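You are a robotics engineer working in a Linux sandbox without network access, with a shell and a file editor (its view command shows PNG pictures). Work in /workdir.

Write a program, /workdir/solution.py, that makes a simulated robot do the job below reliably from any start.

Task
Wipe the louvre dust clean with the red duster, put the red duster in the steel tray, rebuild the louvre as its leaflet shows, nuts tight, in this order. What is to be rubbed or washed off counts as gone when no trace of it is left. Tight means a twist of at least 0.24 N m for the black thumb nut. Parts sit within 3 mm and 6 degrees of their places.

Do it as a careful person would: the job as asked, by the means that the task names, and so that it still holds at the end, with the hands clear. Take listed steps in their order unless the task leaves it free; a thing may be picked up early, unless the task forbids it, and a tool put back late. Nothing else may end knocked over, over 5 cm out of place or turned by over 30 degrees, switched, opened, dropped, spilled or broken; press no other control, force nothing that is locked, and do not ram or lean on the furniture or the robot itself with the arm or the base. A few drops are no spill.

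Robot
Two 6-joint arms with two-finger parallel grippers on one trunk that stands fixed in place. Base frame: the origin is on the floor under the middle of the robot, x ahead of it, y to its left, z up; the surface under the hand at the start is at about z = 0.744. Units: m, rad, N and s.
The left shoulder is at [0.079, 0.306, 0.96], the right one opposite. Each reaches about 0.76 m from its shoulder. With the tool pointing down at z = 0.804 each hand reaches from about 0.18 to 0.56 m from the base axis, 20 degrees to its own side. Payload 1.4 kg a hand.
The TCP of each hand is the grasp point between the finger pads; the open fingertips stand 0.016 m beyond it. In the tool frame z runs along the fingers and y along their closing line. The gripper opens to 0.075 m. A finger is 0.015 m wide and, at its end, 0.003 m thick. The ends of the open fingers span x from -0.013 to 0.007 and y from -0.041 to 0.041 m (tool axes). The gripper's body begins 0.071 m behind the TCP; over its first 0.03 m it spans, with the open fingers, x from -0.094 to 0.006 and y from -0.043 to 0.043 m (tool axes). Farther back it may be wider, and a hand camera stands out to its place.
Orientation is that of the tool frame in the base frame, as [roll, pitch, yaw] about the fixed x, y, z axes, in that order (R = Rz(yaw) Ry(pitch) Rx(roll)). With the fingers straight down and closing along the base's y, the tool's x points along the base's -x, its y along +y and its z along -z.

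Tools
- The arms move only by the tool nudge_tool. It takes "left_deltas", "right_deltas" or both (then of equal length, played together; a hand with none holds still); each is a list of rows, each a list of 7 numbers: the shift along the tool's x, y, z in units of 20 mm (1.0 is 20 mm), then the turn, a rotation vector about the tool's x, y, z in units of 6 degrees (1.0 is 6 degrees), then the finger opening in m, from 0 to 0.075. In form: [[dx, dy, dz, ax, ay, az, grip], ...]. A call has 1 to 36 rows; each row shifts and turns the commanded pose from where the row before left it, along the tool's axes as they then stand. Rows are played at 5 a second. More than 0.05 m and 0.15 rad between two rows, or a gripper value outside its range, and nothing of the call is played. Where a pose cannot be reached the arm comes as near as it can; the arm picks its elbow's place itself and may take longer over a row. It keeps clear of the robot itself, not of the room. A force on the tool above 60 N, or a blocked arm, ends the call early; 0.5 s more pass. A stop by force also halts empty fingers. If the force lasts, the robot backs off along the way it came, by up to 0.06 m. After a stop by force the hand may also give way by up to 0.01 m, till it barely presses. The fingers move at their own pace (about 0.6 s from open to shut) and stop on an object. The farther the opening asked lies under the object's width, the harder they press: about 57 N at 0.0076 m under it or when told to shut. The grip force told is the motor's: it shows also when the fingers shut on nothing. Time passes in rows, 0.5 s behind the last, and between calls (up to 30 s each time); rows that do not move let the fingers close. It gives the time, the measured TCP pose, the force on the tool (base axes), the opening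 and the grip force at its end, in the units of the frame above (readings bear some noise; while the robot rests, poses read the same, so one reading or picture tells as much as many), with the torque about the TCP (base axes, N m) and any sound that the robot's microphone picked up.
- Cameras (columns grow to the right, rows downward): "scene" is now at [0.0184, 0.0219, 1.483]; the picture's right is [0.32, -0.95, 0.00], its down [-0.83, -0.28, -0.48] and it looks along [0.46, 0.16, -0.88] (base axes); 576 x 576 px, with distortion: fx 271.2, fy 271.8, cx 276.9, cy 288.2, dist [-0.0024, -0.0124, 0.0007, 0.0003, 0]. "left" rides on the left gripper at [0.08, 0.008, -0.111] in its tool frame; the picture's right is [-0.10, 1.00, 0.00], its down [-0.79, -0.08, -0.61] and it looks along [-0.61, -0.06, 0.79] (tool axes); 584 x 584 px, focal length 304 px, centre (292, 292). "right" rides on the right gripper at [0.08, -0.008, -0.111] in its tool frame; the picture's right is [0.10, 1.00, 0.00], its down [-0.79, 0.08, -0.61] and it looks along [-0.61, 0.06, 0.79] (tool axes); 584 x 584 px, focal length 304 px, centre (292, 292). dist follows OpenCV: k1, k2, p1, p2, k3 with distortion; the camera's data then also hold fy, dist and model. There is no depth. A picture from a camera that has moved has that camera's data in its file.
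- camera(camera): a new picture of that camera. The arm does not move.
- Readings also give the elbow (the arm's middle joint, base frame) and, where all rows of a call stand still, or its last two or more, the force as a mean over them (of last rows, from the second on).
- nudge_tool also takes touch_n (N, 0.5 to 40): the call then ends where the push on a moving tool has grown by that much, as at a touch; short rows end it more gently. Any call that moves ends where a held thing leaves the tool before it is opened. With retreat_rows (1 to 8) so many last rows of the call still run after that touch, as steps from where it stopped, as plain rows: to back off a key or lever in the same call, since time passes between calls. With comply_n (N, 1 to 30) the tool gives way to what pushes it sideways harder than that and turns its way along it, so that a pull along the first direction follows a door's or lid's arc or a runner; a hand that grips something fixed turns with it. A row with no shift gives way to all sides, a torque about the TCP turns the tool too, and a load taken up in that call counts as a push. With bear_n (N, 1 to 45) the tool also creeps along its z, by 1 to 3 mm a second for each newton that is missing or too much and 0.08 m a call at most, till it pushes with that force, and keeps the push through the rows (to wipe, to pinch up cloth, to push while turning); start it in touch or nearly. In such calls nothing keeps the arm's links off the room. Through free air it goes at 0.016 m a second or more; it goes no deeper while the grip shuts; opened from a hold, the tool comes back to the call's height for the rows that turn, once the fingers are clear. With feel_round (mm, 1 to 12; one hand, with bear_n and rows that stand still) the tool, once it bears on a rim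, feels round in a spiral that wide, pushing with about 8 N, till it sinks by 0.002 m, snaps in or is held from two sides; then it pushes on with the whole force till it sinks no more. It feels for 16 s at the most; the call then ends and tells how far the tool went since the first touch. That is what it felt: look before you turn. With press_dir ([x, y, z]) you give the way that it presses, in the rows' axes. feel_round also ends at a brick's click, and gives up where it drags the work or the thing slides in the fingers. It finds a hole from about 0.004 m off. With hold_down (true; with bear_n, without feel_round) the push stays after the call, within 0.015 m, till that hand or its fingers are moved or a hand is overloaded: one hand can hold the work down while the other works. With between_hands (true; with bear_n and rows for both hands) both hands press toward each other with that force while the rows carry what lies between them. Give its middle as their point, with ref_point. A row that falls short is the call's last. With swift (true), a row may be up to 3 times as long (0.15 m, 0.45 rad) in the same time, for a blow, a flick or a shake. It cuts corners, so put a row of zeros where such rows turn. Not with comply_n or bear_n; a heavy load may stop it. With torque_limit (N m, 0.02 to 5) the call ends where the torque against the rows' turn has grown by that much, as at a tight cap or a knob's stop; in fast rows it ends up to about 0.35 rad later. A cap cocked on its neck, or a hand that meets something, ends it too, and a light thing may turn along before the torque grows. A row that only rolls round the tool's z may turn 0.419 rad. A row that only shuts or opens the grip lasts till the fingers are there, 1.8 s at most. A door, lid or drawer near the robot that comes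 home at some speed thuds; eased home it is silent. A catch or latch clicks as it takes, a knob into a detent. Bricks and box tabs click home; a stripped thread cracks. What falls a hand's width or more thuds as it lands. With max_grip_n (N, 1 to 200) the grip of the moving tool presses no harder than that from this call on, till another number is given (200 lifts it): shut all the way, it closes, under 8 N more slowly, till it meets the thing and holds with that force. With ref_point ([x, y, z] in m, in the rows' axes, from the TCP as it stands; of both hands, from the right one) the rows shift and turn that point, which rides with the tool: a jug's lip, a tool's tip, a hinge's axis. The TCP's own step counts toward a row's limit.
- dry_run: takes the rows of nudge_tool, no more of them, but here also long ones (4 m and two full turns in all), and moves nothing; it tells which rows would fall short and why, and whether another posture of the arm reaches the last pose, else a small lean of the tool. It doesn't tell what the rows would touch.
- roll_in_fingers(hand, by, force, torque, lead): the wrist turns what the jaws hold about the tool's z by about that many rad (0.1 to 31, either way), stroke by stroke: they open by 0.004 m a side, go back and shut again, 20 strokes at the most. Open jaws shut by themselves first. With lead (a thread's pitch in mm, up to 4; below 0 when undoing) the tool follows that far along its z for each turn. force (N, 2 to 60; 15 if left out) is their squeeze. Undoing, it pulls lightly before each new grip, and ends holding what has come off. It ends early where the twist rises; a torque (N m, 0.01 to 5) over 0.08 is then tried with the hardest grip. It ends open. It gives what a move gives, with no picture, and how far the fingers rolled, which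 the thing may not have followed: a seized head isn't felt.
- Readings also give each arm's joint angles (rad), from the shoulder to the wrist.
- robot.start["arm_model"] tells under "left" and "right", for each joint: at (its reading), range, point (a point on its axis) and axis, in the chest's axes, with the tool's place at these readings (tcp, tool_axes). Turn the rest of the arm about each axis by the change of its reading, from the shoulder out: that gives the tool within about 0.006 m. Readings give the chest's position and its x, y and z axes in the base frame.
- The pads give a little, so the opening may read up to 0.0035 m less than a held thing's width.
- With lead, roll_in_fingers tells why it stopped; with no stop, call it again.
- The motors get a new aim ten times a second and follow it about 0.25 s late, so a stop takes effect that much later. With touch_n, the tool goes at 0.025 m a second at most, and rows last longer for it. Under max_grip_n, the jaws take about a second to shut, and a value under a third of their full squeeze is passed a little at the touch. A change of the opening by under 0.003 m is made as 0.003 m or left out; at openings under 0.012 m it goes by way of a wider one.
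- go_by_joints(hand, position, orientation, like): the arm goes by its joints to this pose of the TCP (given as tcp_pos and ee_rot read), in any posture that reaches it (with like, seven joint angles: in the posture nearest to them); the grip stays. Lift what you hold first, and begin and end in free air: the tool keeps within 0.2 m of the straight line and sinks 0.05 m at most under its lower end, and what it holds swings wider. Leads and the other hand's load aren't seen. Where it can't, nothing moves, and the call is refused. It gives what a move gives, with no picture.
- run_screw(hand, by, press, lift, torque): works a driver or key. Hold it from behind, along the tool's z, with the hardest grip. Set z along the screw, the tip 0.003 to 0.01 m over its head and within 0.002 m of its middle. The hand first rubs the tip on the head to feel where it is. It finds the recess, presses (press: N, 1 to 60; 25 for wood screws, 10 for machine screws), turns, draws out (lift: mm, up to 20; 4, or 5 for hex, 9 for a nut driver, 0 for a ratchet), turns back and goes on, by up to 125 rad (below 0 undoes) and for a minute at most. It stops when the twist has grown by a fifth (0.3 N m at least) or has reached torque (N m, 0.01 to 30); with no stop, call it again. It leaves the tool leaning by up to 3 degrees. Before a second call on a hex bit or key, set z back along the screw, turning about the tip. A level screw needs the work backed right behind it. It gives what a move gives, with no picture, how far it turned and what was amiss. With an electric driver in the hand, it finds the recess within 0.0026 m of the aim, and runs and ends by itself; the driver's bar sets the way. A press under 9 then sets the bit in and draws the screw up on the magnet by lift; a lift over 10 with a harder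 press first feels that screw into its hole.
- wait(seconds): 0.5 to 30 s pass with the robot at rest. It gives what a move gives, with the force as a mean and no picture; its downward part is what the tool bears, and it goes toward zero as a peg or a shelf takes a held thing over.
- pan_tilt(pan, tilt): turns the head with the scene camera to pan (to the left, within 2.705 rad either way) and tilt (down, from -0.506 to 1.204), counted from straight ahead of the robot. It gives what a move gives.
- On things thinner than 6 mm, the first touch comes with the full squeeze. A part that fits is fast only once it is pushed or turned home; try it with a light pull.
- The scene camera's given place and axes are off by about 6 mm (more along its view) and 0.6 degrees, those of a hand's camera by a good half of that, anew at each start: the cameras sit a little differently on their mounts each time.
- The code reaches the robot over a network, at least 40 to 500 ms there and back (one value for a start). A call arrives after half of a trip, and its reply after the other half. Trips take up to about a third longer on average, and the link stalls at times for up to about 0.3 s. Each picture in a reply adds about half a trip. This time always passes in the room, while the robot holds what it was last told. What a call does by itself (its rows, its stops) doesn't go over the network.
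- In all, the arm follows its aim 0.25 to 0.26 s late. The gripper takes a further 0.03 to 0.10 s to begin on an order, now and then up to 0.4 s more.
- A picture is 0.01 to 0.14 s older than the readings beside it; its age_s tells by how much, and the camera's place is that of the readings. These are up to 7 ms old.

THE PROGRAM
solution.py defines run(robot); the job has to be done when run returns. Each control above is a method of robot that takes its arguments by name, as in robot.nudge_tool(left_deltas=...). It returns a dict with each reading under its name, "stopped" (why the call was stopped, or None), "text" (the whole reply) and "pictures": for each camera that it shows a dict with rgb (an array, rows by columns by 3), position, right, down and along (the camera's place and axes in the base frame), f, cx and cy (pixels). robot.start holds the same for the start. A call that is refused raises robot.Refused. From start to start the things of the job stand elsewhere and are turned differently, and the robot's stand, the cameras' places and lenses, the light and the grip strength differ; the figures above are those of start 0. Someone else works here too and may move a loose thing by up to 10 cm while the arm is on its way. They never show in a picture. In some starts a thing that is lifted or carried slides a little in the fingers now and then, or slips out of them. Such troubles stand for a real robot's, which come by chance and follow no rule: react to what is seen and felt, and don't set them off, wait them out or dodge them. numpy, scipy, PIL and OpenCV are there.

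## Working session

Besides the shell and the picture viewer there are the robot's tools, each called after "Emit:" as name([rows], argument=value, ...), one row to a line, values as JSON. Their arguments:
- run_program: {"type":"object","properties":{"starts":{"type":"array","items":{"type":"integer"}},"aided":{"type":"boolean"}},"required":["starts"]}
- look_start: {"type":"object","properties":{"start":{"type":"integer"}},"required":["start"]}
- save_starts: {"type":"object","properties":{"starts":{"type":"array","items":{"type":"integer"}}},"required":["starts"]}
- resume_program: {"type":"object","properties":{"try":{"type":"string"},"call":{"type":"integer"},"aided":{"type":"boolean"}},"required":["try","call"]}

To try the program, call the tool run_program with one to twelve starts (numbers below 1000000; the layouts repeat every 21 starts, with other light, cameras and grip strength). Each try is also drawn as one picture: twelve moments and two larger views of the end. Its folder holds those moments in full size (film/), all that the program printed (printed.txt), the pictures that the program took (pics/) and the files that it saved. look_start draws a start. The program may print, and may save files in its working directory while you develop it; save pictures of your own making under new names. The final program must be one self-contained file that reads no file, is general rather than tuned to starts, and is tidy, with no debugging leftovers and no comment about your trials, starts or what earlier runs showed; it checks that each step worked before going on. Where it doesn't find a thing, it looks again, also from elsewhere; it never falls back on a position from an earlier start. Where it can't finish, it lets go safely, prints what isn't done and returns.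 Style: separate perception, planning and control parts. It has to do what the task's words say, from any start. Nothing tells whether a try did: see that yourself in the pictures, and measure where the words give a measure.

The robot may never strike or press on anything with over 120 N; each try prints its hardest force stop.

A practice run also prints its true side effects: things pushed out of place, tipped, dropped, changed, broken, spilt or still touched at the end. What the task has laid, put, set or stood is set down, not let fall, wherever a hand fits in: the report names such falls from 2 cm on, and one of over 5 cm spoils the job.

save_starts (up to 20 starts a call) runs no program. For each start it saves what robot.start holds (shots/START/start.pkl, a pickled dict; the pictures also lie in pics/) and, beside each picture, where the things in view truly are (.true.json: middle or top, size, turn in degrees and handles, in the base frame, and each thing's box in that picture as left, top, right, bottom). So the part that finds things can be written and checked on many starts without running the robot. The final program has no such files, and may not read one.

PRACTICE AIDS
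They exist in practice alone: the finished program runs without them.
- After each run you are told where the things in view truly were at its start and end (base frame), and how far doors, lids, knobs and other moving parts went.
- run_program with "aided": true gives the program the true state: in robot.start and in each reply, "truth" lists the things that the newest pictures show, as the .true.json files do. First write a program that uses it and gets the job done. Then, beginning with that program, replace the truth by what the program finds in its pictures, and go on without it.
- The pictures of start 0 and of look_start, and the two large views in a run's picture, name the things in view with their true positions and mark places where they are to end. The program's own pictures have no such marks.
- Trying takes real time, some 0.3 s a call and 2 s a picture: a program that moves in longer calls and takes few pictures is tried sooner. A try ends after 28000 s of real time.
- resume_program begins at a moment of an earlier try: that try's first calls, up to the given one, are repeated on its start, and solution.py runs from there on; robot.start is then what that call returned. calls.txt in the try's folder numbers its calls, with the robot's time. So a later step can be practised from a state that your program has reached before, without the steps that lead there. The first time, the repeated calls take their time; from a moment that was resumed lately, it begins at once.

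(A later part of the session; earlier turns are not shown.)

```bash
cd /workdir && cat src/00*.py 2>/dev/null; cat src/10_geometry.py src/20_shapes.py
```

```text
"""Wipes the cooler louvre, puts the duster in the tray and rebuilds the louvre as its leaflet shows.

All places are kept in the louvre's own axes: u away from the robot, v to its left and z up from the
top of the frame, with the origin in the middle of the opening. Poses are 4 x 4 matrices.
"""
import itertools

import cv2
import numpy as np
from scipy import ndimage
from scipy.spatial.transform import Rotation

# ======================================================================================================
# Geometry
# ======================================================================================================

DEG = np.pi / 180
UP = np.array([0.0, 0.0, 1.0])


def rot(vector):
    vector = np.asarray(vector, float)
    return Rotation.from_rotvec(vector.reshape(-1, 3)).as_matrix().reshape(vector.shape + (3,))


def rot_about(axis, angle):
    return rot(np.multiply.outer(angle, np.eye(3)[axis]))


def rotvec(matrix):
    return Rotation.from_matrix(matrix.reshape(-1, 3, 3)).as_rotvec().reshape(matrix.shape[:-1])


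def pose(position=(0, 0, 0), rotation=np.eye(3)):
    position = np.asarray(position, float)
    result = np.zeros(np.broadcast_shapes(position.shape[:-1], rotation.shape[:-2]) + (4, 4))
    result[..., :3, :3], result[..., :3, 3], result[..., 3, 3] = rotation, position, 1
    return result


def flat_pose(u, v, z, yaw=0.0):
    return pose(np.stack(np.broadcast_arrays(u, v, z), -1), rot_about(2, yaw))


def inv(T):
    back = np.swapaxes(T[..., :3, :3], -1, -2)
    return pose(-(back @ T[..., :3, 3:])[..., 0], back)


def apply(T, points):
    return np.asarray(points, float) @ np.swapaxes(T[..., :3, :3], -1, -2) + T[..., None, :3, 3]


def place_of(T):
    return T[..., :3, 3]


def yaw_of(T):
    return np.arctan2(T[..., 1, 0], T[..., 0, 0])


def shifted(T, shift):
    return pose(shift) @ T


def raised(T, height):
    return shifted(T, np.multiply.outer(height, UP))


def twist(vector):
    """The pose of a small motion given as rotation vector and shift."""
    return pose(vector[..., 3:], rot(vector[..., :3]))


def untwist(T):
    return np.concatenate([rotvec(T[..., :3, :3]), place_of(T)], -1)


def blend(A, B, shares):
    turn = rotvec(A[:3, :3].T @ B[:3, :3])
    return pose(place_of(A) + np.outer(shares, place_of(B) - place_of(A)), A[:3, :3] @ rot(np.outer(shares, turn)))


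def grid(*ranges):
    return [axis.ravel() for axis in np.meshgrid(*ranges, indexing="ij")]


def span(limit, step):
    count = int(round(limit / step))
    return np.arange(-count, count + 1) * step


def norm(vectors):
    return np.linalg.norm(vectors, axis=-1)


def wrap(angle, period=2 * np.pi):
    return (angle + period / 2) % period - period / 2


def tool_axes(yaw, tilt=0.0, roll=0.0):
    """Fingers down and the camera looking along yaw; tilt swings the fingertips that way, roll aside."""
    return rot_about(2, yaw) @ rot_about(0, roll) @ rot_about(1, -np.asarray(tilt)) @ np.diag([-1.0, 1.0, -1.0])


class Kinematics:
    """One arm's joints, in the base frame. Every method takes whole arrays of poses or joint angles."""

    LOW = np.array([-2.583, -1.536, 0.035, -1.536, 0.035, -2.059])
    HIGH = np.array([3.019, 2.059, 3.054, 1.536, 3.107, 2.059])
    ZERO = np.array([0, 0, np.pi / 2, 0, np.pi / 2, 0])
    ZERO_TOOL = np.array([[0.0, 0, 1], [0, 1, 0], [-1, 0, 0]])
    SHOULDER, UPPER, FORE, WRIST = 0.02, 0.264, (0.245, 0.06), 0.074
    TOOL_TO_WRIST = np.array([-0.044, 0, -0.1662])
    MASSES = (0, 1.4, 1.0, 0.45, 0.35, 0.7)
    STRAIGHT_ELBOW = 0.42

    def __init__(self, side):
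        self.side = side
        self.root = np.array([0.06, 0.3 * side, 0.96])
        links = [(0, 0, 0), (self.SHOULDER, 0, 0), (0, 0, self.UPPER), (self.FORE[0], 0, self.FORE[1]),
                 (self.WRIST, 0, 0), (0, 0, 0), -self.ZERO_TOOL @ self.TOOL_TO_WRIST]
        self.points = self.root + np.cumsum(links, 0)
        self.axes = np.array([[0, 0, -side], [0, 1, 0], [0, 1, 0], [0, 1, 0], [0, 0, side], [-side, 0, 0]], float)

    def chain(self, q):
        """The joints' points with the TCP as the last, their axes, and the tool's axes."""
        turn, point = np.eye(3), np.broadcast_to(self.root, q.shape[:-1] + (3,))
        points, axes = [point], []
        for j in range(6):
            turn = turn @ rot((q[..., j, None] - self.ZERO[j]) * self.axes[j])
            axes.append(turn @ self.axes[j])
            points.append(points[-1] + turn @ (self.points[j + 1] - self.points[j]))
        return np.stack(points, -2), np.stack(axes, -2), turn @ self.ZERO_TOOL

    def forward(self, q):
        points, _, axes = self.chain(q)
        return pose(points[..., 6, :], axes)

    def inverse(self, T):
        """Joint angles; beyond reach the elbow reads as if it were bent backward."""
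        wrist = place_of(T) + T[..., :3, :3] @ self.TOOL_TO_WRIST - self.root
        swing = np.arctan2(wrist[..., 1], wrist[..., 0])
        R = rot_about(2, -swing) @ T[..., :3, :3] @ self.ZERO_TOOL.T
        pitch = np.arctan2(-R[..., 2, 0], R[..., 0, 0])
        aside = np.arcsin(np.clip(R[..., 1, 0], -1, 1))
        roll = np.arctan2(-R[..., 1, 2], R[..., 1, 1])
        out = norm(wrist[..., :2]) - self.SHOULDER - self.WRIST * np.cos(pitch)
        up = wrist[..., 2] + self.WRIST * np.sin(pitch)
        a, b, d = self.UPPER, np.hypot(*self.FORE), np.hypot(out, up)
        shoulder = np.arctan2(out, up) - np.arccos(np.clip((a * a + d * d - b * b) / (2 * a * d), -1, 1))
        bend = np.pi - np.arccos(np.clip((a * a + b * b - d * d) / (2 * a * b), -1, 1))
        elbow = bend + np.arctan2(self.FORE[1], self.FORE[0]) - 10 * np.maximum(d - a - b, 0)
        return np.stack([-self.side * swing, shoulder, elbow, pitch - shoulder - elbow + np.pi / 2,
                         np.pi / 2 + self.side * aside, -self.side * roll], -1)

    def slack(self, q):
        """The angle left to the nearest joint limit or to a straight elbow."""
        return np.minimum(np.minimum(q - self.LOW, self.HIGH - q).min(-1), q[..., 2] - self.STRAIGHT_ELBOW)

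    def weight_torques(self, q):
        points, axes, tool = self.chain(q)
        middles = (points[..., :-1, :] + points[..., 1:, :]) / 2
        torques = np.zeros(q.shape)
        for j in range(6):
            lever = np.einsum("k,...kj->...j", self.MASSES[j:], middles[..., j:, :] - points[..., j:j + 1, :])
            torques[..., j] = (np.cross(lever, -9.81 * UP) * axes[..., j, :]).sum(-1)
        return torques


# ======================================================================================================
# Shapes of the parts and of the hand
# ======================================================================================================

MM = 0.001
TABLE = -36 * MM
SLOTS = np.arange(4, -5, -1) * 28 * MM
STUDS = np.array([(87, 148.5), (87, -148.5), (-87, 148.5), (-87, -148.5)]) * MM
STUD_TOP = 20 * MM


def ring_of(corners, z=0.0):
    """The edges round a level face given in mm; counter-clockwise corners have the face inside."""
    points = np.c_[corners, np.full(len(corners), z)] * MM
    return list(zip(points, np.roll(points, -1, 0)))


def rectangle(u0, u1, v0, v1):
    return [(u0, v0), (u1, v0), (u1, v1), (u0, v1)]


def circle(radius, middle=(0, 0), count=24):
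    angles = np.arange(count) * 2 * np.pi / count
    return middle + radius * np.c_[np.cos(angles), np.sin(angles)]


def along_edges(edges, step, least=1):
    """Points spread over the edges, and the edges' directions there."""
    points, tangents = [], []
    for a, b in edges:
        count = max(least, int(norm(b - a) / step))
        points.append(a + np.outer(np.arange(1, count + 1) / (count + 1), b - a))
        tangents.append(np.tile((b - a) / norm(b - a), (count, 1)))
    return np.vstack(points), np.vstack(tangents)


class Box:
    """A block that hangs below the middle of its top face."""

    def __init__(self, place, size):
        self.middle, self.half = place @ pose([0, 0, -size[2] / 2]), np.asarray(size) / 2

    @classmethod
    def between(cls, u0, u1, v0, v1, z0, z1):
        return cls(pose([(u0 + u1) / 2, (v0 + v1) / 2, z1]), (u1 - u0, v1 - v0, z1 - z0))

    @classmethod
    def round_line(cls, a, b, radius):
        along = (a - b) / norm(a - b)
        axes = rot_about(2, np.arctan2(along[1], along[0])) @ rot_about(1, np.arccos(np.clip(along[2], -1, 1)))
        return cls(pose(a + radius * along, axes), (2 * radius, 2 * radius, norm(a - b) + 2 * radius))

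    def local(self, points):
        return (points - place_of(self.middle)) @ self.middle[:3, :3]

    def distance(self, points):
        beyond = np.abs(self.local(points)) - self.half
        return norm(np.maximum(beyond, 0)) + np.minimum(beyond.max(-1), 0)

    def hides(self, points, eye):
        start = self.local(eye)
        way = self.local(points) - start + 1e-12
        near, far = (-self.half - start) / way, (self.half - start) / way
        enters, leaves = np.minimum(near, far).max(-1), np.maximum(near, far).min(-1)
        return (enters < leaves) & (enters < 1) & (leaves > 0)

    def corners(self):
        return apply(self.middle, np.array(list(itertools.product((-1, 1), repeat=3))) * self.half)


class Shape:
    """A thing as the cameras see it: its edges, and the tones in which it stands out inside them."""

    def __init__(self, tones, edges, step, least=1):
        self.tones, self.edges = tones, along_edges(edges, step, least)

    def outline(self, eye):
        return self.edges


class Part:
    """A loose part. Its origin is the middle of its top face and its x runs along it."""

    def __init__(self, name, tones, size, holes=(), creases=False):
        self.name, self.tones, self.size, self.creases = name, tones, np.array(size) * MM, creases
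        self.rim = ring_of(rectangle(-size[0] / 2, size[0] / 2, -size[1] / 2, size[1] / 2))
        self.holes = [np.c_[circle(radius, (middle, 0), 16), np.zeros(16)] * MM for middle, radius in holes]

    def outline(self, eye):
        """The block's silhouette, its holes, and if they show, the creases between its top and its sides."""
        down = -self.size[2] * UP
        shown = [np.cross(b - a, UP) @ (eye - a) > 0 for a, b in self.rim]
        edges = []
        for i, (a, b) in enumerate(self.rim):
            if self.creases or not shown[i]:
                edges.append((a, b))
            if shown[i]:
                edges.append((a + down, b + down))
            if shown[i] != shown[i - 1]:
                edges.append((a, a + down) if shown[i] else (a + down, a))
        outlines = [along_edges(edges, 4 * MM, 4)]
        for hole in self.holes:
            outlines.append((hole, np.cross(hole - hole.mean(0), UP) / norm(hole[0] - hole.mean(0))))
        return tuple(np.vstack(column) for column in zip(*outlines))

    def box(self, place, margin=0.0):
        return Box(raised(place, margin), self.size + 2 * margin)

    def skin(self):
        shares = grid(np.linspace(-0.5, 0.5, int(self.size[0] / 0.015) + 2), (-0.5, 0.5), (0, -1))
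        return np.stack(shares, -1) * self.size


class Nut(Part):
    def outline(self, eye):
        """Where a cylinder's side is seen, its outline follows the lower rim, elsewhere the upper one."""
        radius, height = self.size[0] / 2, self.size[2]
        rim = np.c_[circle(radius, count=48), np.zeros(48)]
        faces_eye = (rim[:, :2] * (eye[:2] - rim[:, :2])).sum(1) > 0
        rim[faces_eye, 2] = -height
        keep = (faces_eye == np.roll(faces_eye, 1)) & (faces_eye == np.roll(faces_eye, -1))
        return rim[keep], np.cross(UP, rim[keep]) / radius


def frame_edges():
    half_opening = [(-85.1, -132), (-5.4, -132), (-5.4, -141.4), (5.4, -141.4), (5.4, -132), (85.1, -132)]
    half_band = [(119, -89.8), (141.1, -105.6), (143.5, -155.3), (154.3, -155.3)]
    edges = ring_of(rectangle(-103, 158, -165, 165))
    edges += ring_of((half_opening + [(-u, -v) for u, v in half_opening])[::-1])
    edges += ring_of((half_band + [(u, -v) for u, v in half_band[::-1]])[::-1])
    sides = np.r_[-132, np.add.outer(SLOTS[::-1] / MM, [-3.56, 3.56]).ravel(), 132].reshape(-1, 2)
    for v0, v1 in sides:
        for tooth, back in ((rectangle(73.7, 82, v0, v1), 1), (rectangle(-82, -73.7, v0, v1), 3)):
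            edges += [edge for i, edge in enumerate(ring_of(tooth, -4.3))
                      if i != back and np.abs(np.array(edge)[:, 1]).min() < 130 * MM]
    return edges


FRAME = Shape(["light"], frame_edges(), 5 * MM, 2)
FRAME_BLOCKS = [Box.between(*np.array(limits) * MM) for limits in (
    (-103, -73.7, -165, 165, -36, 0), (73.7, 158, -165, 165, -36, 0),
    (-103, 158, 132, 165, -36, 0), (-103, 158, -165, -132, -36, 0))]
STUD_BLOCKS = [Box(pose([u, v, STUD_TOP]), (0.006, 0.006, STUD_TOP)) for u, v in STUDS]
FRAME_FEET = [Box(pose([u, v, TABLE + 0.006]), (0.026, 0.018, 0.006)) for u in (-0.057, 0.112) for v in (-0.173, 0.173)]
VANE = Part("vane", ["light"], (168, 4, 26), creases=True)
BAR = Part("tie bar", ["not green"], (280, 10, 16))
STRIP = Part("trim strip", ["blue"], (326, 29, 6), holes=[(-148.5, 4), (148.5, 4)])
NUT = Nut("thumb nut", ["dark"], (24, 24, 13))
TRAY = Part("tray", ["not green"], (158, 128, 20))


class Hand:
    """The gripper in its tool axes. A finger's y counts from its inner face."""

    FINGER_EDGE = np.array([(-44.5, 1.8, -28.5), (-11.7, -0.1, 8.7), (-1.2, 0.3, 18), (6, 0.5, 15.1),
                            (5.75, 2.7, 15.9), (5.7, 7.55, -10.9), (5.7, 21.3, -43.5)]) * MM
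    FINGER_BLOCKS = [np.array([(-12, 0, 9), (-1.2, 0, 18), (6, 0, 16), (6, 3, 16), (-1.2, 3, 18), (-12, 3, 9),
                               (6, 0, -11), (6, 7.6, -11), (-29, 0, -11), (-29, 6, -11)]) * MM,
                     np.array([(6, 0, -11), (6, 7.6, -11), (-29, 0, -11), (-29, 6, -11), (6, 0, -53), (6, 25.5, -53),
                               (-70, 0, -53), (-70, 25.5, -53), (6, 0, -71), (6, 10, -71), (-80, 10, -71)]) * MM]
    BODY = Box.between(-0.094, 0.006, -0.052, 0.052, -0.101, -0.071)
    MOTOR = Box.between(-0.079, -0.009, -0.035, 0.035, -0.20, -0.101)
    CAMERA = Box(pose([0.08, 0, -0.111], rot_about(1, -37.7 * DEG)), (0.044, 0.044, 0.026))
    TIP = 18 * MM
    OPEN = 0.075

    @classmethod
    def fingers(cls, points, opening):
        return [(points + [0, opening / 2, 0]) * [1, side, 1] for side in (-1, 1)]

    @classmethod
    def finger_shape(cls, opening):
        first, second = cls.fingers(cls.FINGER_EDGE, opening)
        edges = list(zip(first[:-1], first[1:])) + list(zip(second[1:], second[:-1]))
        return Shape(["dark"], edges, 2.5 * MM)

    @classmethod
    def blocks_in_view(cls, opening):
        fingers = [points for block in cls.FINGER_BLOCKS for points in cls.fingers(block, opening)]
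        slider = Box.between(-0.06, 0.006, -opening / 2 - 0.026, opening / 2 + 0.026, -0.066, -0.055)
        neck = Box.between(-0.079, -0.009, -0.035, 0.035, -0.15, -0.101)
        return fingers + [box.corners() for box in (slider, cls.BODY, neck)]

    @classmethod
    def skin(cls, opening):
        """Points on the hand's edges, dense at the fingertips."""
        tip, root = cls.FINGER_BLOCKS
        lines = [(tip[a], tip[b]) for a, b in ((0, 8), (5, 9), (2, 6), (3, 7))]
        finger = np.vstack([tip, along_edges(lines, 5 * MM)[0], root[4:],
                            along_edges([(root[a], root[a + 4]) for a in range(4)], 12 * MM)[0]])
        boxes = [apply(box.middle, np.array(list(itertools.product((-1, 0, 1), (-1, 0, 1), (-1, 1)))) * box.half)
                 for box in (cls.BODY, cls.MOTOR, cls.CAMERA)]
        return np.vstack(cls.fingers(finger, opening)), np.vstack(boxes)
```

```bash
cd /workdir && cat src/30_pictures.py src/40_calibration.py src/50_finding.py
```

```text
# ======================================================================================================
# Perception: pictures, and shapes fitted to them
# ======================================================================================================


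class Picture:
    """A picture without distortion, its camera's pose, and the pixels that the robot itself covers."""

    def __init__(self, data):
        self.focal = np.array([data["f"], data.get("fy", data["f"])])
        self.centre = np.array([data["cx"], data["cy"]]) - 0.5
        self.raw = np.asarray(data["rgb"], np.float32)
        self.blind = np.zeros(self.raw.shape[:2], np.uint8)
        if data.get("dist") is not None:
            lens = np.array([[self.focal[0], 0, self.centre[0]], [0, self.focal[1], self.centre[1]], [0, 0, 1]])
            self.raw = cv2.undistort(self.raw, lens, np.asarray(data["dist"], float))
            self.blind[self.raw.max(2) == 0] = 1
        axes = Rotation.from_matrix(np.c_[data["right"], data["down"], data["along"]]).as_matrix()
        self.told = self.camera = pose(data["position"], axes)
        self.balance(np.ones(3))

    def balance(self, white):
        self.rgb = cv2.GaussianBlur(self.raw * (white.mean() / white).astype(np.float32), (0, 0), 0.6)
        self.tones = {}

    def tone(self, name):
        if name not in self.tones:
            self.tones[name] = TONES[name](*cv2.split(self.rgb))
        return self.tones[name]

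    @property
    def eye(self):
        return place_of(self.camera)

    def in_camera(self, points):
        return (points - self.eye) @ self.camera[:3, :3]

    def project(self, points):
        local = self.in_camera(points)
        return local[..., :2] / np.maximum(local[..., 2:], 1e-3) * self.focal + self.centre

    def on_level(self, pixels, z):
        rays = np.c_[(pixels - self.centre) / self.focal, np.ones(len(pixels))] @ self.camera[:3, :3].T
        return self.eye + rays * ((z - self.eye[2]) / np.minimum(rays[:, 2:], -1e-3))

    def normals(self, points, tangents):
        way = self.project(points + tangents * 1e-4) - self.project(points)
        return way[..., ::-1] * [1, -1] / (norm(way)[..., None] + 1e-12)

    @staticmethod
    def read(image, pixels, outside=0):
        flat = np.clip(pixels, -9, 9999).astype(np.float32).reshape(len(pixels), -1, 2)
        values = cv2.remap(image, flat, None, cv2.INTER_LINEAR, borderValue=outside)
        return values.reshape(pixels.shape[:-1] + image.shape[2:])

    def cover(self, blocks, margin):
        """Marks the pixels behind convex blocks, each given by its corners."""
        for corners in blocks:
            corners = corners[self.in_camera(corners)[:, 2] > 0.01]
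            if len(corners) > 2:
                hull = cv2.convexHull(np.clip(self.project(corners), -3000, 3000).astype(np.int32))
                cv2.fillConvexPoly(self.blind, hull, 1)
                cv2.polylines(self.blind, [hull], True, 1, 2 * margin + 1)

    def shows(self, points, screens=()):
        pixels = self.project(points).reshape(-1, 2)
        inside = ((pixels > 3) & (pixels < np.array(self.blind.shape[::-1]) - 4)).all(-1)
        columns, rows = np.where(inside[:, None], pixels + 0.5, 0).astype(int).T
        seen = (inside & (self.blind[rows, columns] == 0)).reshape(points.shape[:-1])
        seen &= self.in_camera(points)[..., 2] > 0.02
        for box in screens:
            seen &= ~box.hides(points, self.eye)
        return seen


def lightness(r, g, b):
    return 0.4 * r + 0.4 * g + 0.2 * b


TONES = {
    "light": lightness,
    "dark": lambda r, g, b: -16 * np.sqrt(g + 1),
    "blue": lambda r, g, b: 32 * (np.sqrt(b + 1) - np.sqrt((r + g) / 2 + 1)),
    "yellow": lambda r, g, b: 1.5 * ((r + g) / 2 - b),
    "not green": lambda r, g, b: 40 * (np.sqrt((r + b) / 2 + 1) - np.sqrt(g + 1)),
    "green over red": lambda r, g, b: np.log((g + 6) / (r + 6)),
    "blue over green": lambda r, g, b: np.log((b + 6) / (g + 6)),
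}


class Fit:
    """A shape laid onto the edges in a picture.

    The shape may move about a pivot, by as much as the covariance of such motions allows.
    """

    TRIALS = np.random.default_rng(0).normal(size=(24000, 6)).clip(-2.2, 2.2) * 1.2
    WEAKEST_EDGE = 4

    def __init__(self, picture, shape, place, covariance, pivot=None, screens=(), tones=None):
        self.picture, self.covariance, self.tones = picture, covariance, tones or shape.tones
        self.start = place if pivot is None else pivot
        self.in_pivot = inv(self.start) @ place
        points, tangents = shape.outline(apply(inv(place), [picture.eye])[0])
        free = ~np.any([np.zeros(len(points), bool)] + [box.hides(apply(place, points), picture.eye) for box in screens], 0)
        self.points, self.tangents = apply(self.in_pivot, points[free]), tangents[free] @ self.in_pivot[:3, :3].T
        self.total, self.pivot = len(points), self.start
        self.matched = self.seen = 0
        self.information = np.zeros((6, 6))
        if picture.shows(apply(self.start, self.points)).sum() >= 6:
            self.search()

    @property
    def place(self):
        return self.pivot @ self.in_pivot

    @property
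    def share(self):
        return self.matched / max(self.seen, 1)

    @property
    def motion(self):
        return untwist(inv(self.start) @ self.pivot)

    def slopes(self, pivot, normals):
        """How far each point moves across its edge, in pixels, for each small motion of the pivot."""
        local = self.picture.in_camera(apply(pivot, self.points))
        scaled = normals * self.picture.focal / np.maximum(local[:, 2:], 1e-3)
        pull = np.c_[scaled, -(scaled * local[:, :2]).sum(1) / np.maximum(local[:, 2], 1e-3)]
        pull = pull @ self.picture.camera[:3, :3].T @ pivot[:3, :3]
        return np.c_[np.cross(self.points, pull), pull]

    def search(self):
        world = apply(self.start, self.points)
        shown = self.picture.shows(world)
        slopes = self.slopes(self.start, self.picture.normals(world, self.tangents @ self.start[:3, :3].T))[shown]
        doubt = np.sqrt(np.einsum("ni,ij,nj->n", slopes, self.covariance, slopes).mean())
        if doubt < 1.5:
            guesses, radii = [self.start], (4, 3, 2.5)
        else:
            guesses = [self.start] + self.guesses(doubt, slopes)
            radii = (10, 7, 5, 3.5, 2.5, 2.5) if doubt > 10 else (5, 3.5, 2.5, 2.5)
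        results = [self.refine(pivot, radii) for pivot in guesses]
        _, self.pivot, self.matched, self.seen, self.information = max(results, key=lambda result: result[0])

    def guesses(self, doubt, slopes):
        """The few motions, out of many tried, that lay the outline best onto the blurred picture."""
        picture = self.picture
        motions = self.TRIALS[:int(np.clip(150 * doubt ** 2, 1500, len(self.TRIALS)))]
        motions = motions @ np.linalg.cholesky(self.covariance).T
        world = apply(self.start, self.points)
        near = np.flatnonzero(np.abs(picture.project(world) - picture.centre).max(1) < picture.centre.max() + 2 * doubt)
        near = near[np.linspace(0, len(near) - 1, min(len(near), 130)).astype(int)]
        normals = picture.normals(world[near], self.tangents[near] @ self.start[:3, :3].T)
        pivots = self.start @ twist(motions)
        pixels, agreement = picture.project(apply(pivots, self.points[near])), 0
        for tone in self.tones:
            blurred = cv2.GaussianBlur(picture.tone(tone), (0, 0), float(np.clip(doubt / 5, 1.2, 2.5)))
            slope = np.dstack(np.gradient(blurred)[::-1])
            slope *= ((picture.blind == 0) / np.sqrt((slope ** 2).sum(2) + 9))[..., None].astype(np.float32)
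            agreement = np.maximum(agreement, (picture.read(slope, pixels) * normals).sum(-1))
        scores = (agreement ** 2).sum(1)
        metric, chosen = slopes.T @ slopes / len(slopes), []
        for _ in range(5):
            best = scores.argmax()
            chosen.append(pivots[best])
            apart = motions - motions[best]
            scores[((apart @ metric) * apart).sum(1) < max(2.5, doubt / 3) ** 2] = -1
        return chosen

    def measure(self, pivot, radius):
        """The strongest rise of the tone near each point: where it is, its normal, and whether there is one."""
        picture = self.picture
        world = apply(pivot, self.points)
        pixels, normals = picture.project(world), picture.normals(world, self.tangents @ pivot[:3, :3].T)
        steps = np.arange(-radius - 1, radius + 1.01, 0.5)
        across = pixels[:, None] + normals[:, None] * steps[:, None]
        aside = (normals[:, ::-1] * [-1.5, 1.5])[:, None]
        profiles = np.array([sum(picture.read(picture.tone(tone), across + k * aside) for k in (-1, 0, 1)) / 3
                             for tone in self.tones])
        rise, steps = (profiles[..., 2:] - profiles[..., :-2]).max(0), steps[1:-1]
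        peak = (rise * (1 - 0.4 * (steps / radius) ** 2))[:, 1:-1].argmax(1) + 1
        before, at, after = (rise[np.arange(len(peak)), peak + k] for k in (-1, 0, 1))
        offset = steps[peak] + np.clip(0.25 * (before - after) / np.minimum(before - 2 * at + after, -1e-6), -0.5, 0.5)
        shown = picture.shows(world)
        return pixels + normals * offset[:, None], normals, shown & (at > self.WEAKEST_EDGE), shown

    def refine(self, pivot, radii):
        prior = np.linalg.inv(self.covariance)
        for radius in radii:
            edges, normals, found, shown = self.measure(pivot, radius)
            for _ in range(4):
                misses = ((self.picture.project(apply(pivot, self.points)) - edges) * normals).sum(1)
                slopes = self.slopes(pivot, normals)
                weights = found / (max(radius / 5, 0.45) ** 2 + misses ** 2) / 4
                information = slopes.T @ (slopes * weights[:, None])
                motion = untwist(inv(self.start) @ pivot)
                pivot = pivot @ twist(-np.linalg.solve(information + prior, slopes.T @ (weights * misses) + prior @ motion))
        matched = int((found & (np.abs(misses) < 1.1)).sum())
        merit = matched - 0.3 * (shown.sum() - matched) - 0.6 * motion @ prior @ motion
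        return merit, pivot, matched, int(shown.sum()), information


def spread(turn, shift):
    """The covariance of a motion, from its turns in degrees and its shifts in mm."""
    return np.diag(np.r_[np.broadcast_to(turn, 3) * DEG, np.broadcast_to(shift, 3) * MM] ** 2)


class TopView:
    """A picture seen from above, as it would be if all in it lay at one height."""

    def __init__(self, picture, z, area, step, screens=()):
        self.picture, self.z, self.step = picture, z, step
        us, vs = np.arange(area[0], area[1], step), np.arange(area[2], area[3], step)
        self.points = np.stack(np.meshgrid(us, vs, [z], indexing="ij"), -1)[:, :, 0]
        self.pixels, self.seen = picture.project(self.points), picture.shows(self.points, screens)

    def read(self, image):
        return self.picture.read(np.asarray(image, np.float32), self.pixels)

    def stencil(self, rectangles, yaw, reach):
        """The cells that rectangles cover when they are turned by yaw about the stencil's middle."""
        local = np.stack(np.meshgrid(span(reach, self.step), span(reach, self.step), indexing="ij"), -1)
        local = local @ rot_about(2, yaw)[:2, :2]
        covered = np.zeros(local.shape[:2])
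        for u0, u1, v0, v1 in np.array(rectangles) * MM:
            inside = np.minimum(local - (u0, v0), (u1, v1) - local).min(-1)
            covered = np.maximum(covered, np.clip(inside / self.step + 0.5, 0, 1))
        return covered.astype(np.float32)

    def matches(self, likeness, inside, around, yaws, least, apart, most):
        """Places where likeness is high in the rectangles inside and low in the rest of those around."""
        likeness, seen = self.read(likeness) * self.seen, self.seen.astype(np.float32)
        reach = norm(np.abs(around).reshape(-1, 2, 2).max(2)).max() * MM
        scores = []
        for yaw in yaws:
            core = self.stencil(inside, yaw, reach)
            means = []
            for stencil in (core, np.maximum(self.stencil(around, yaw, reach) - core, 0)):
                total, count = (cv2.filter2D(image, -1, stencil, borderType=cv2.BORDER_CONSTANT) for image in (likeness, seen))
                means.append((total / np.maximum(count, 1), count / stencil.sum()))
            scores.append((means[0][0] - means[1][0]) * np.sqrt(np.clip(means[0][1], 0, 1)))
        turn, score = np.argmax(scores, 0), np.max(scores, 0)
        places = []
        while len(places) < most and score.max() > least:
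            cell = np.unravel_index(score.argmax(), score.shape)
            places.append(flat_pose(*self.points[cell], yaws[turn[cell]]))
            score[(np.abs(apply(inv(places[-1]), self.points)[..., :2]) < np.array(apart) * MM).all(-1)] = -1
        return places


# ======================================================================================================
# Perception: where the hands truly are
# ======================================================================================================


class Calibration:
    """Turns one arm's readings into true poses, as learnt from its camera's views of the frame.

    The unknowns are the pose of the arm's root, the joints' offsets, their sag under the arm's weight
    and the camera's seat. What they leave unexplained in the latest view is applied near that view.
    """

    USUAL = np.r_[np.zeros(12), np.array([0, 0.04, 0.03, 0.5, 1.4, 0]) * DEG, np.zeros(6)]
    DOUBT = np.r_[np.array([1.2, 1.2, 1.8]) * DEG, np.array([15, 15, 12]) * MM, np.array([0.01, 1, 1, 3, 3, 3]) * DEG,
                  np.array([0.01, 0.06, 0.08, 0.5, 0.8, 0.01]) * DEG, np.full(3, 0.1 * DEG), np.full(3, 0.3 * MM)]
    PLAY = spread(0.13, 0.5)
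    NEARBY = 0.6

    def __init__(self, kinematics, base, mount):
        self.kinematics, self.mount = kinematics, mount
        self.root, self.from_root = base @ pose(kinematics.root), pose(-kinematics.root)
        self.values, self.covariance = self.USUAL.copy(), np.diag(self.DOUBT ** 2)
        self.views = []
        self.latest, self.rest = np.zeros(6), np.zeros(6)

    def bend(self, q, values):
        return values[..., 6:12] + values[..., 12:18] * self.kinematics.weight_torques(q)

    def base(self, values):
        return self.root @ twist(values[..., :6]) @ self.from_root

    def modelled(self, q, values):
        return self.base(values) @ self.kinematics.forward(q + self.bend(q, values)) @ self.seat(values)

    def seat(self, values):
        return self.mount @ twist(values[..., 18:])

    def leftover(self, q):
        """The unexplained part of the latest view as a motion in tool axes, fading with distance from it."""
        seat = self.seat(self.values)
        share = np.exp(-(norm(q - self.latest) / self.NEARBY) ** 2)
        return seat @ twist(np.multiply.outer(share, self.rest)) @ inv(seat)

    def tool(self, q):
        return self.modelled(q, self.values) @ inv(self.seat(self.values)) @ self.leftover(q)

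    def camera(self, q):
        return self.tool(q) @ self.seat(self.values)

    def rough_joints(self, tool):
        """The readings at which the tool has this pose, to about a millimetre."""
        q = self.kinematics.inverse(inv(self.base(self.values)) @ tool)
        return q - self.bend(q, self.values)

    def joints(self, tool):
        q = self.rough_joints(tool)
        for _ in range(2):
            q = self.kinematics.inverse(inv(self.base(self.values)) @ tool @ inv(self.leftover(q))) - self.bend(q, self.values)
        return q

    def slopes(self, q):
        """The camera's modelled poses, and their motions for a change in each unknown."""
        cameras = self.modelled(q[:, None], self.values + np.vstack([0 * self.DOUBT, np.diag(self.DOUBT * 1e-3)]))
        return cameras[:, 0], np.swapaxes(untwist(inv(cameras[:, :1]) @ cameras[:, 1:]), 1, 2) / (self.DOUBT * 1e-3)

    def doubt(self, q):
        slopes = self.slopes(q[None])[1][0]
        return slopes @ self.covariance @ slopes.T + self.PLAY

    def learn(self, q, camera, information):
        information = np.linalg.solve(np.eye(6) + information @ self.PLAY, information)
        self.views = self.views[:10] + self.views[10:][-70:] + [(q, camera, information)]
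        joints, cameras, informations = (np.array(column) for column in zip(*self.views))
        for _ in range(4 if len(self.views) < 6 else 2):
            modelled, slopes = self.slopes(joints)
            misses = untwist(inv(modelled) @ cameras)
            surprise = np.einsum("ni,nij,nj->n", misses, informations, misses)
            trust = 1 / (1 + surprise / max(20, 3 * np.median(surprise))) if len(self.views) > 5 else np.ones(len(joints))
            weighted = np.einsum("n,nia,nij->naj", trust, slopes, informations)
            self.covariance = np.linalg.inv(np.einsum("naj,njb->ab", weighted, slopes) + np.diag(self.DOUBT ** -2.0))
            pull = np.einsum("naj,nj->a", weighted, misses) - (self.values - self.USUAL) / self.DOUBT ** 2
            self.values = self.values + self.covariance @ pull
        self.latest, self.rest = q, untwist(inv(self.modelled(q, self.values)) @ camera)


def camera_mount(picture, tool, opening):
    """The camera's true pose in tool axes, from the outline of the open fingers in its picture."""
    picture.camera = inv(tool) @ picture.told
    fit = Fit(picture, Hand.finger_shape(opening), pose(), spread(0.25, 3.2), picture.camera)
    return inv(fit.place) @ picture.camera if fit.share > 0.5 else picture.camera


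# ======================================================================================================
# Perception: finding things
# ======================================================================================================

BARE_FRAME = np.array([(u, v, 0) for u in range(-60, 61, 10) for v in (-158, -150, 150, 158)]
                      + [(u, v, 0) for u in (107, 113) for v in range(-150, 151, 10)]) * MM
BARE_TABLE = np.array([(u, v, -36) for u in (-135, -40, 0, 40, 225) for v in range(-110, 111, 10)]) * MM
WORK_AREA = (-0.22, 0.64, -0.72, 0.72)


def find_frame(picture):
    """The frame's pose in the base frame from a scene picture, or None."""
    view = TopView(picture, 0.744 - TABLE, (0.1, 0.8, -0.6, 0.8), 0.005)
    whiteness = picture.rgb.min(2)
    whiteness = np.clip(whiteness / np.percentile(view.read(whiteness)[view.seen], 95), 0, 1)
    rails = [(-103, -75, -165, 165), (75, 119, -165, 165), (-103, 158, -165, -132), (-103, 158, 132, 165)]
    places = view.matches(whiteness, rails, [(-130, 185, -190, 190)], span(45, 3) * DEG, 0.1, (20, 20), 4)
    fits = [Fit(picture, FRAME, place, spread((0.6, 0.6, 2), (6, 6, 10))) for place in places]
    best = max(fits, key=lambda fit: fit.matched, default=None)
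    return best.place if best and best.matched > 0.6 * best.total else None


def white_in(picture, screens):
    """The colour of the frame's top in this picture, or None if too little of it shows."""
    points = BARE_FRAME[picture.shows(BARE_FRAME, screens)]
    if len(points) < 12:
        return None
    colours = picture.read(picture.raw, picture.project(points))
    white = np.median(colours[colours.sum(1) >= np.median(colours.sum(1))], 0)
    return white / white.mean() if 60 < white.max() < 248 else None


def hue_of(picture):
    return np.dstack([picture.tone("green over red"), picture.tone("blue over green")])


def opened(mask, cells):
    return cv2.morphologyEx(mask.astype(np.uint8), cv2.MORPH_OPEN, np.ones((cells, cells), np.uint8)) > 0


def closed(mask, cells):
    return cv2.morphologyEx(mask.astype(np.uint8), cv2.MORPH_CLOSE, np.ones((cells, cells), np.uint8)) > 0


def largest_patch(mask):
    labels, count = ndimage.label(mask)
    return labels == np.bincount(labels[mask]).argmax() if count else mask


def find_furniture(picture):
    """The table's extent, and blocks for the leaflet that leans on it behind the frame."""
    view = TopView(picture, TABLE, WORK_AREA, 0.004)
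    hue = cv2.GaussianBlur(view.read(hue_of(picture)), (0, 0), 1)
    own_hue = np.median(picture.read(hue_of(picture), picture.project(BARE_TABLE[picture.shows(BARE_TABLE, FRAME_BLOCKS)])), 0)
    green = norm(hue - own_hue) < 0.42 * norm(own_hue)
    cells = view.points[opened(green & (view.points[..., 0] > -0.1), 5)]
    table = np.array([-0.16, np.percentile(cells[:, 0], 99.9), *np.percentile(cells[:, 1], [0.05, 99.95])])

    light = view.read(picture.tone("light"))
    paper = (light > 1.25 * np.median(light[green])) & (norm(hue) < 0.6 * norm(own_hue)) & view.seen
    paper &= (view.points[..., 0] > 0.2) & (view.points[..., 0] < table[1])
    paper = largest_patch(opened(closed(opened(paper, 2), 5), 12))
    if paper.sum() < 1500:
        return table, []
    columns = np.flatnonzero(paper.any(0))
    foot = view.points[paper.argmax(0)[columns], columns]
    lines = []
    for yaw in span(30, 0.5) * DEG:
        ahead = foot @ rot_about(2, yaw)[:, 0]
        lines.append(((ahead < np.percentile(ahead, 8) + 0.007).sum(), yaw, np.percentile(ahead, 8)))
    _, yaw, ahead = max(lines)
    local = foot @ rot_about(2, yaw)
    ends = local[local[:, 0] < ahead + 0.015, 1]
    middle = flat_pose(0, 0, TABLE, yaw) @ pose([ahead, (ends.min() + ends.max()) / 2, 0], rot_about(1, 25 * DEG))
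    return table, [Box(middle @ pose([0.1, 0, 0.31]), (0.2, max(np.ptp(ends), 0.42) + 0.02, 0.33))]


def soft(value, low, high):
    return np.clip((value - low) / (high - low), 0, 1)


class Colours:
    """How much each pixel of a picture looks like the table, or like one of the things on it."""

    def __init__(self, picture):
        green_red, blue_green = picture.tone("green over red"), picture.tone("blue over green")
        self.table = soft(np.minimum(green_red, -blue_green), 0.04, 0.1)
        light = picture.tone("light")
        bare = (self.table > 0.9) & (picture.blind == 0)
        self.light = light / (np.percentile(light[bare], 65) if bare.sum() > 500 else 100)
        self.red = soft(-green_red, 0.45, 0.7) * soft(blue_green, -0.42, -0.3)
        self.blue = soft(blue_green, 0.07, 0.17) * soft(green_red, -0.15, -0.05)
        self.wood = soft(-blue_green, 0.22, 0.32) * soft(-green_red, 0.08, 0.18)
        plain = (1 - self.table) * soft(-np.hypot(green_red, blue_green), -0.3, -0.2)
        self.black = plain * (1 - self.blue) * soft(-self.light, -0.85, -0.55)
        self.grey = plain * soft(self.light, 0.35, 0.6) * soft(green_red, -0.12, -0.05)
        self.beige = (1 - self.table) * (1 - self.wood) * (1 - self.red) * (1 - self.blue) * soft(self.light, 0.7, 2.0)
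        self.steel = (1 - self.table) * (1 - self.red) * (1 - self.blue)


class Search:
    """How one kind of part is looked for: by its colour in a top view first, then by its edges."""

    def __init__(self, part, colour, step, yaw_step, border, least):
        self.part, self.colour, self.step, self.yaw_step, self.least = part, colour, step * MM, yaw_step * DEG, least
        length, width = part.size[:2] / 2 / MM
        self.inside = [(-length, length, -width, width)]
        self.around = [(-length - border, length + border, -width - border, width + border)]
        self.apart = (max(length, 15), max(1.6 * width, 12))

    def rough_places(self, picture, level, area, yaws, most, screens):
        view = TopView(picture, level, area, self.step, screens)
        if not view.seen.any():
            return []
        rows, columns = view.points[view.seen][:, :2].T
        reach = self.part.size[0] / 4
        area = (max(area[0], rows.min() - reach), min(area[1], rows.max() + reach),
                max(area[2], columns.min() - reach), min(area[3], columns.max() + reach))
        view = TopView(picture, level, area, self.step, screens)
        yaws = (yaws[0] + yaws[1]) / 2 + span((yaws[1] - yaws[0]) / 2, self.yaw_step)
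        return view.matches(getattr(Colours(picture), self.colour), self.inside, self.around, yaws, self.least, self.apart, most)

    def fits(self, picture, level, area, yaws, most, screens=()):
        """All such parts whose tops are at this level, within an area and a range of yaws."""
        found = []
        for place in self.rough_places(picture, level, area, yaws, most + 3, screens):
            length, width = np.array(self.apart) * MM
            doubt = spread((0.1, 0.1, max(1.0, self.yaw_step / DEG / 2)), (2 + 25 * self.part.size[0], 2 + self.step / MM / 2, 1))
            fit = Fit(picture, self.part, place, doubt, screens=screens)
            if self.holds(fit) and not any((np.abs(place_of(inv(other.place) @ fit.place)[:2]) < (length, 0.7 * width)).all()
                                           for other in found):
                found.append(fit)
        return found

    def holds(self, fit):
        """Whether a fit shows enough of the part's edges, and the part's colour inside them."""
        picture = fit.picture
        points = apply(fit.place, np.stack(grid(np.linspace(-0.4, 0.4, 17), (-0.25, 0.25), [0]), -1) * self.part.size)
        points = points[picture.shows(points)]
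        if fit.seen < 0.4 * fit.total or fit.share < 0.5 or len(points) < 8:
            return False
        return picture.read(getattr(Colours(picture), self.colour).astype(np.float32), picture.project(points)).mean() > self.least


SEARCHES = {search.part: search for search in (
    Search(VANE, "beige", 2, 1.5, 6, 0.13), Search(BAR, "grey", 3, 2, 22, 0.3), Search(STRIP, "blue", 4, 2, 14, 0.35),
    Search(NUT, "black", 2, 90, 12, 0.25), Search(TRAY, "steel", 5, 4, 18, 0.4))}
```

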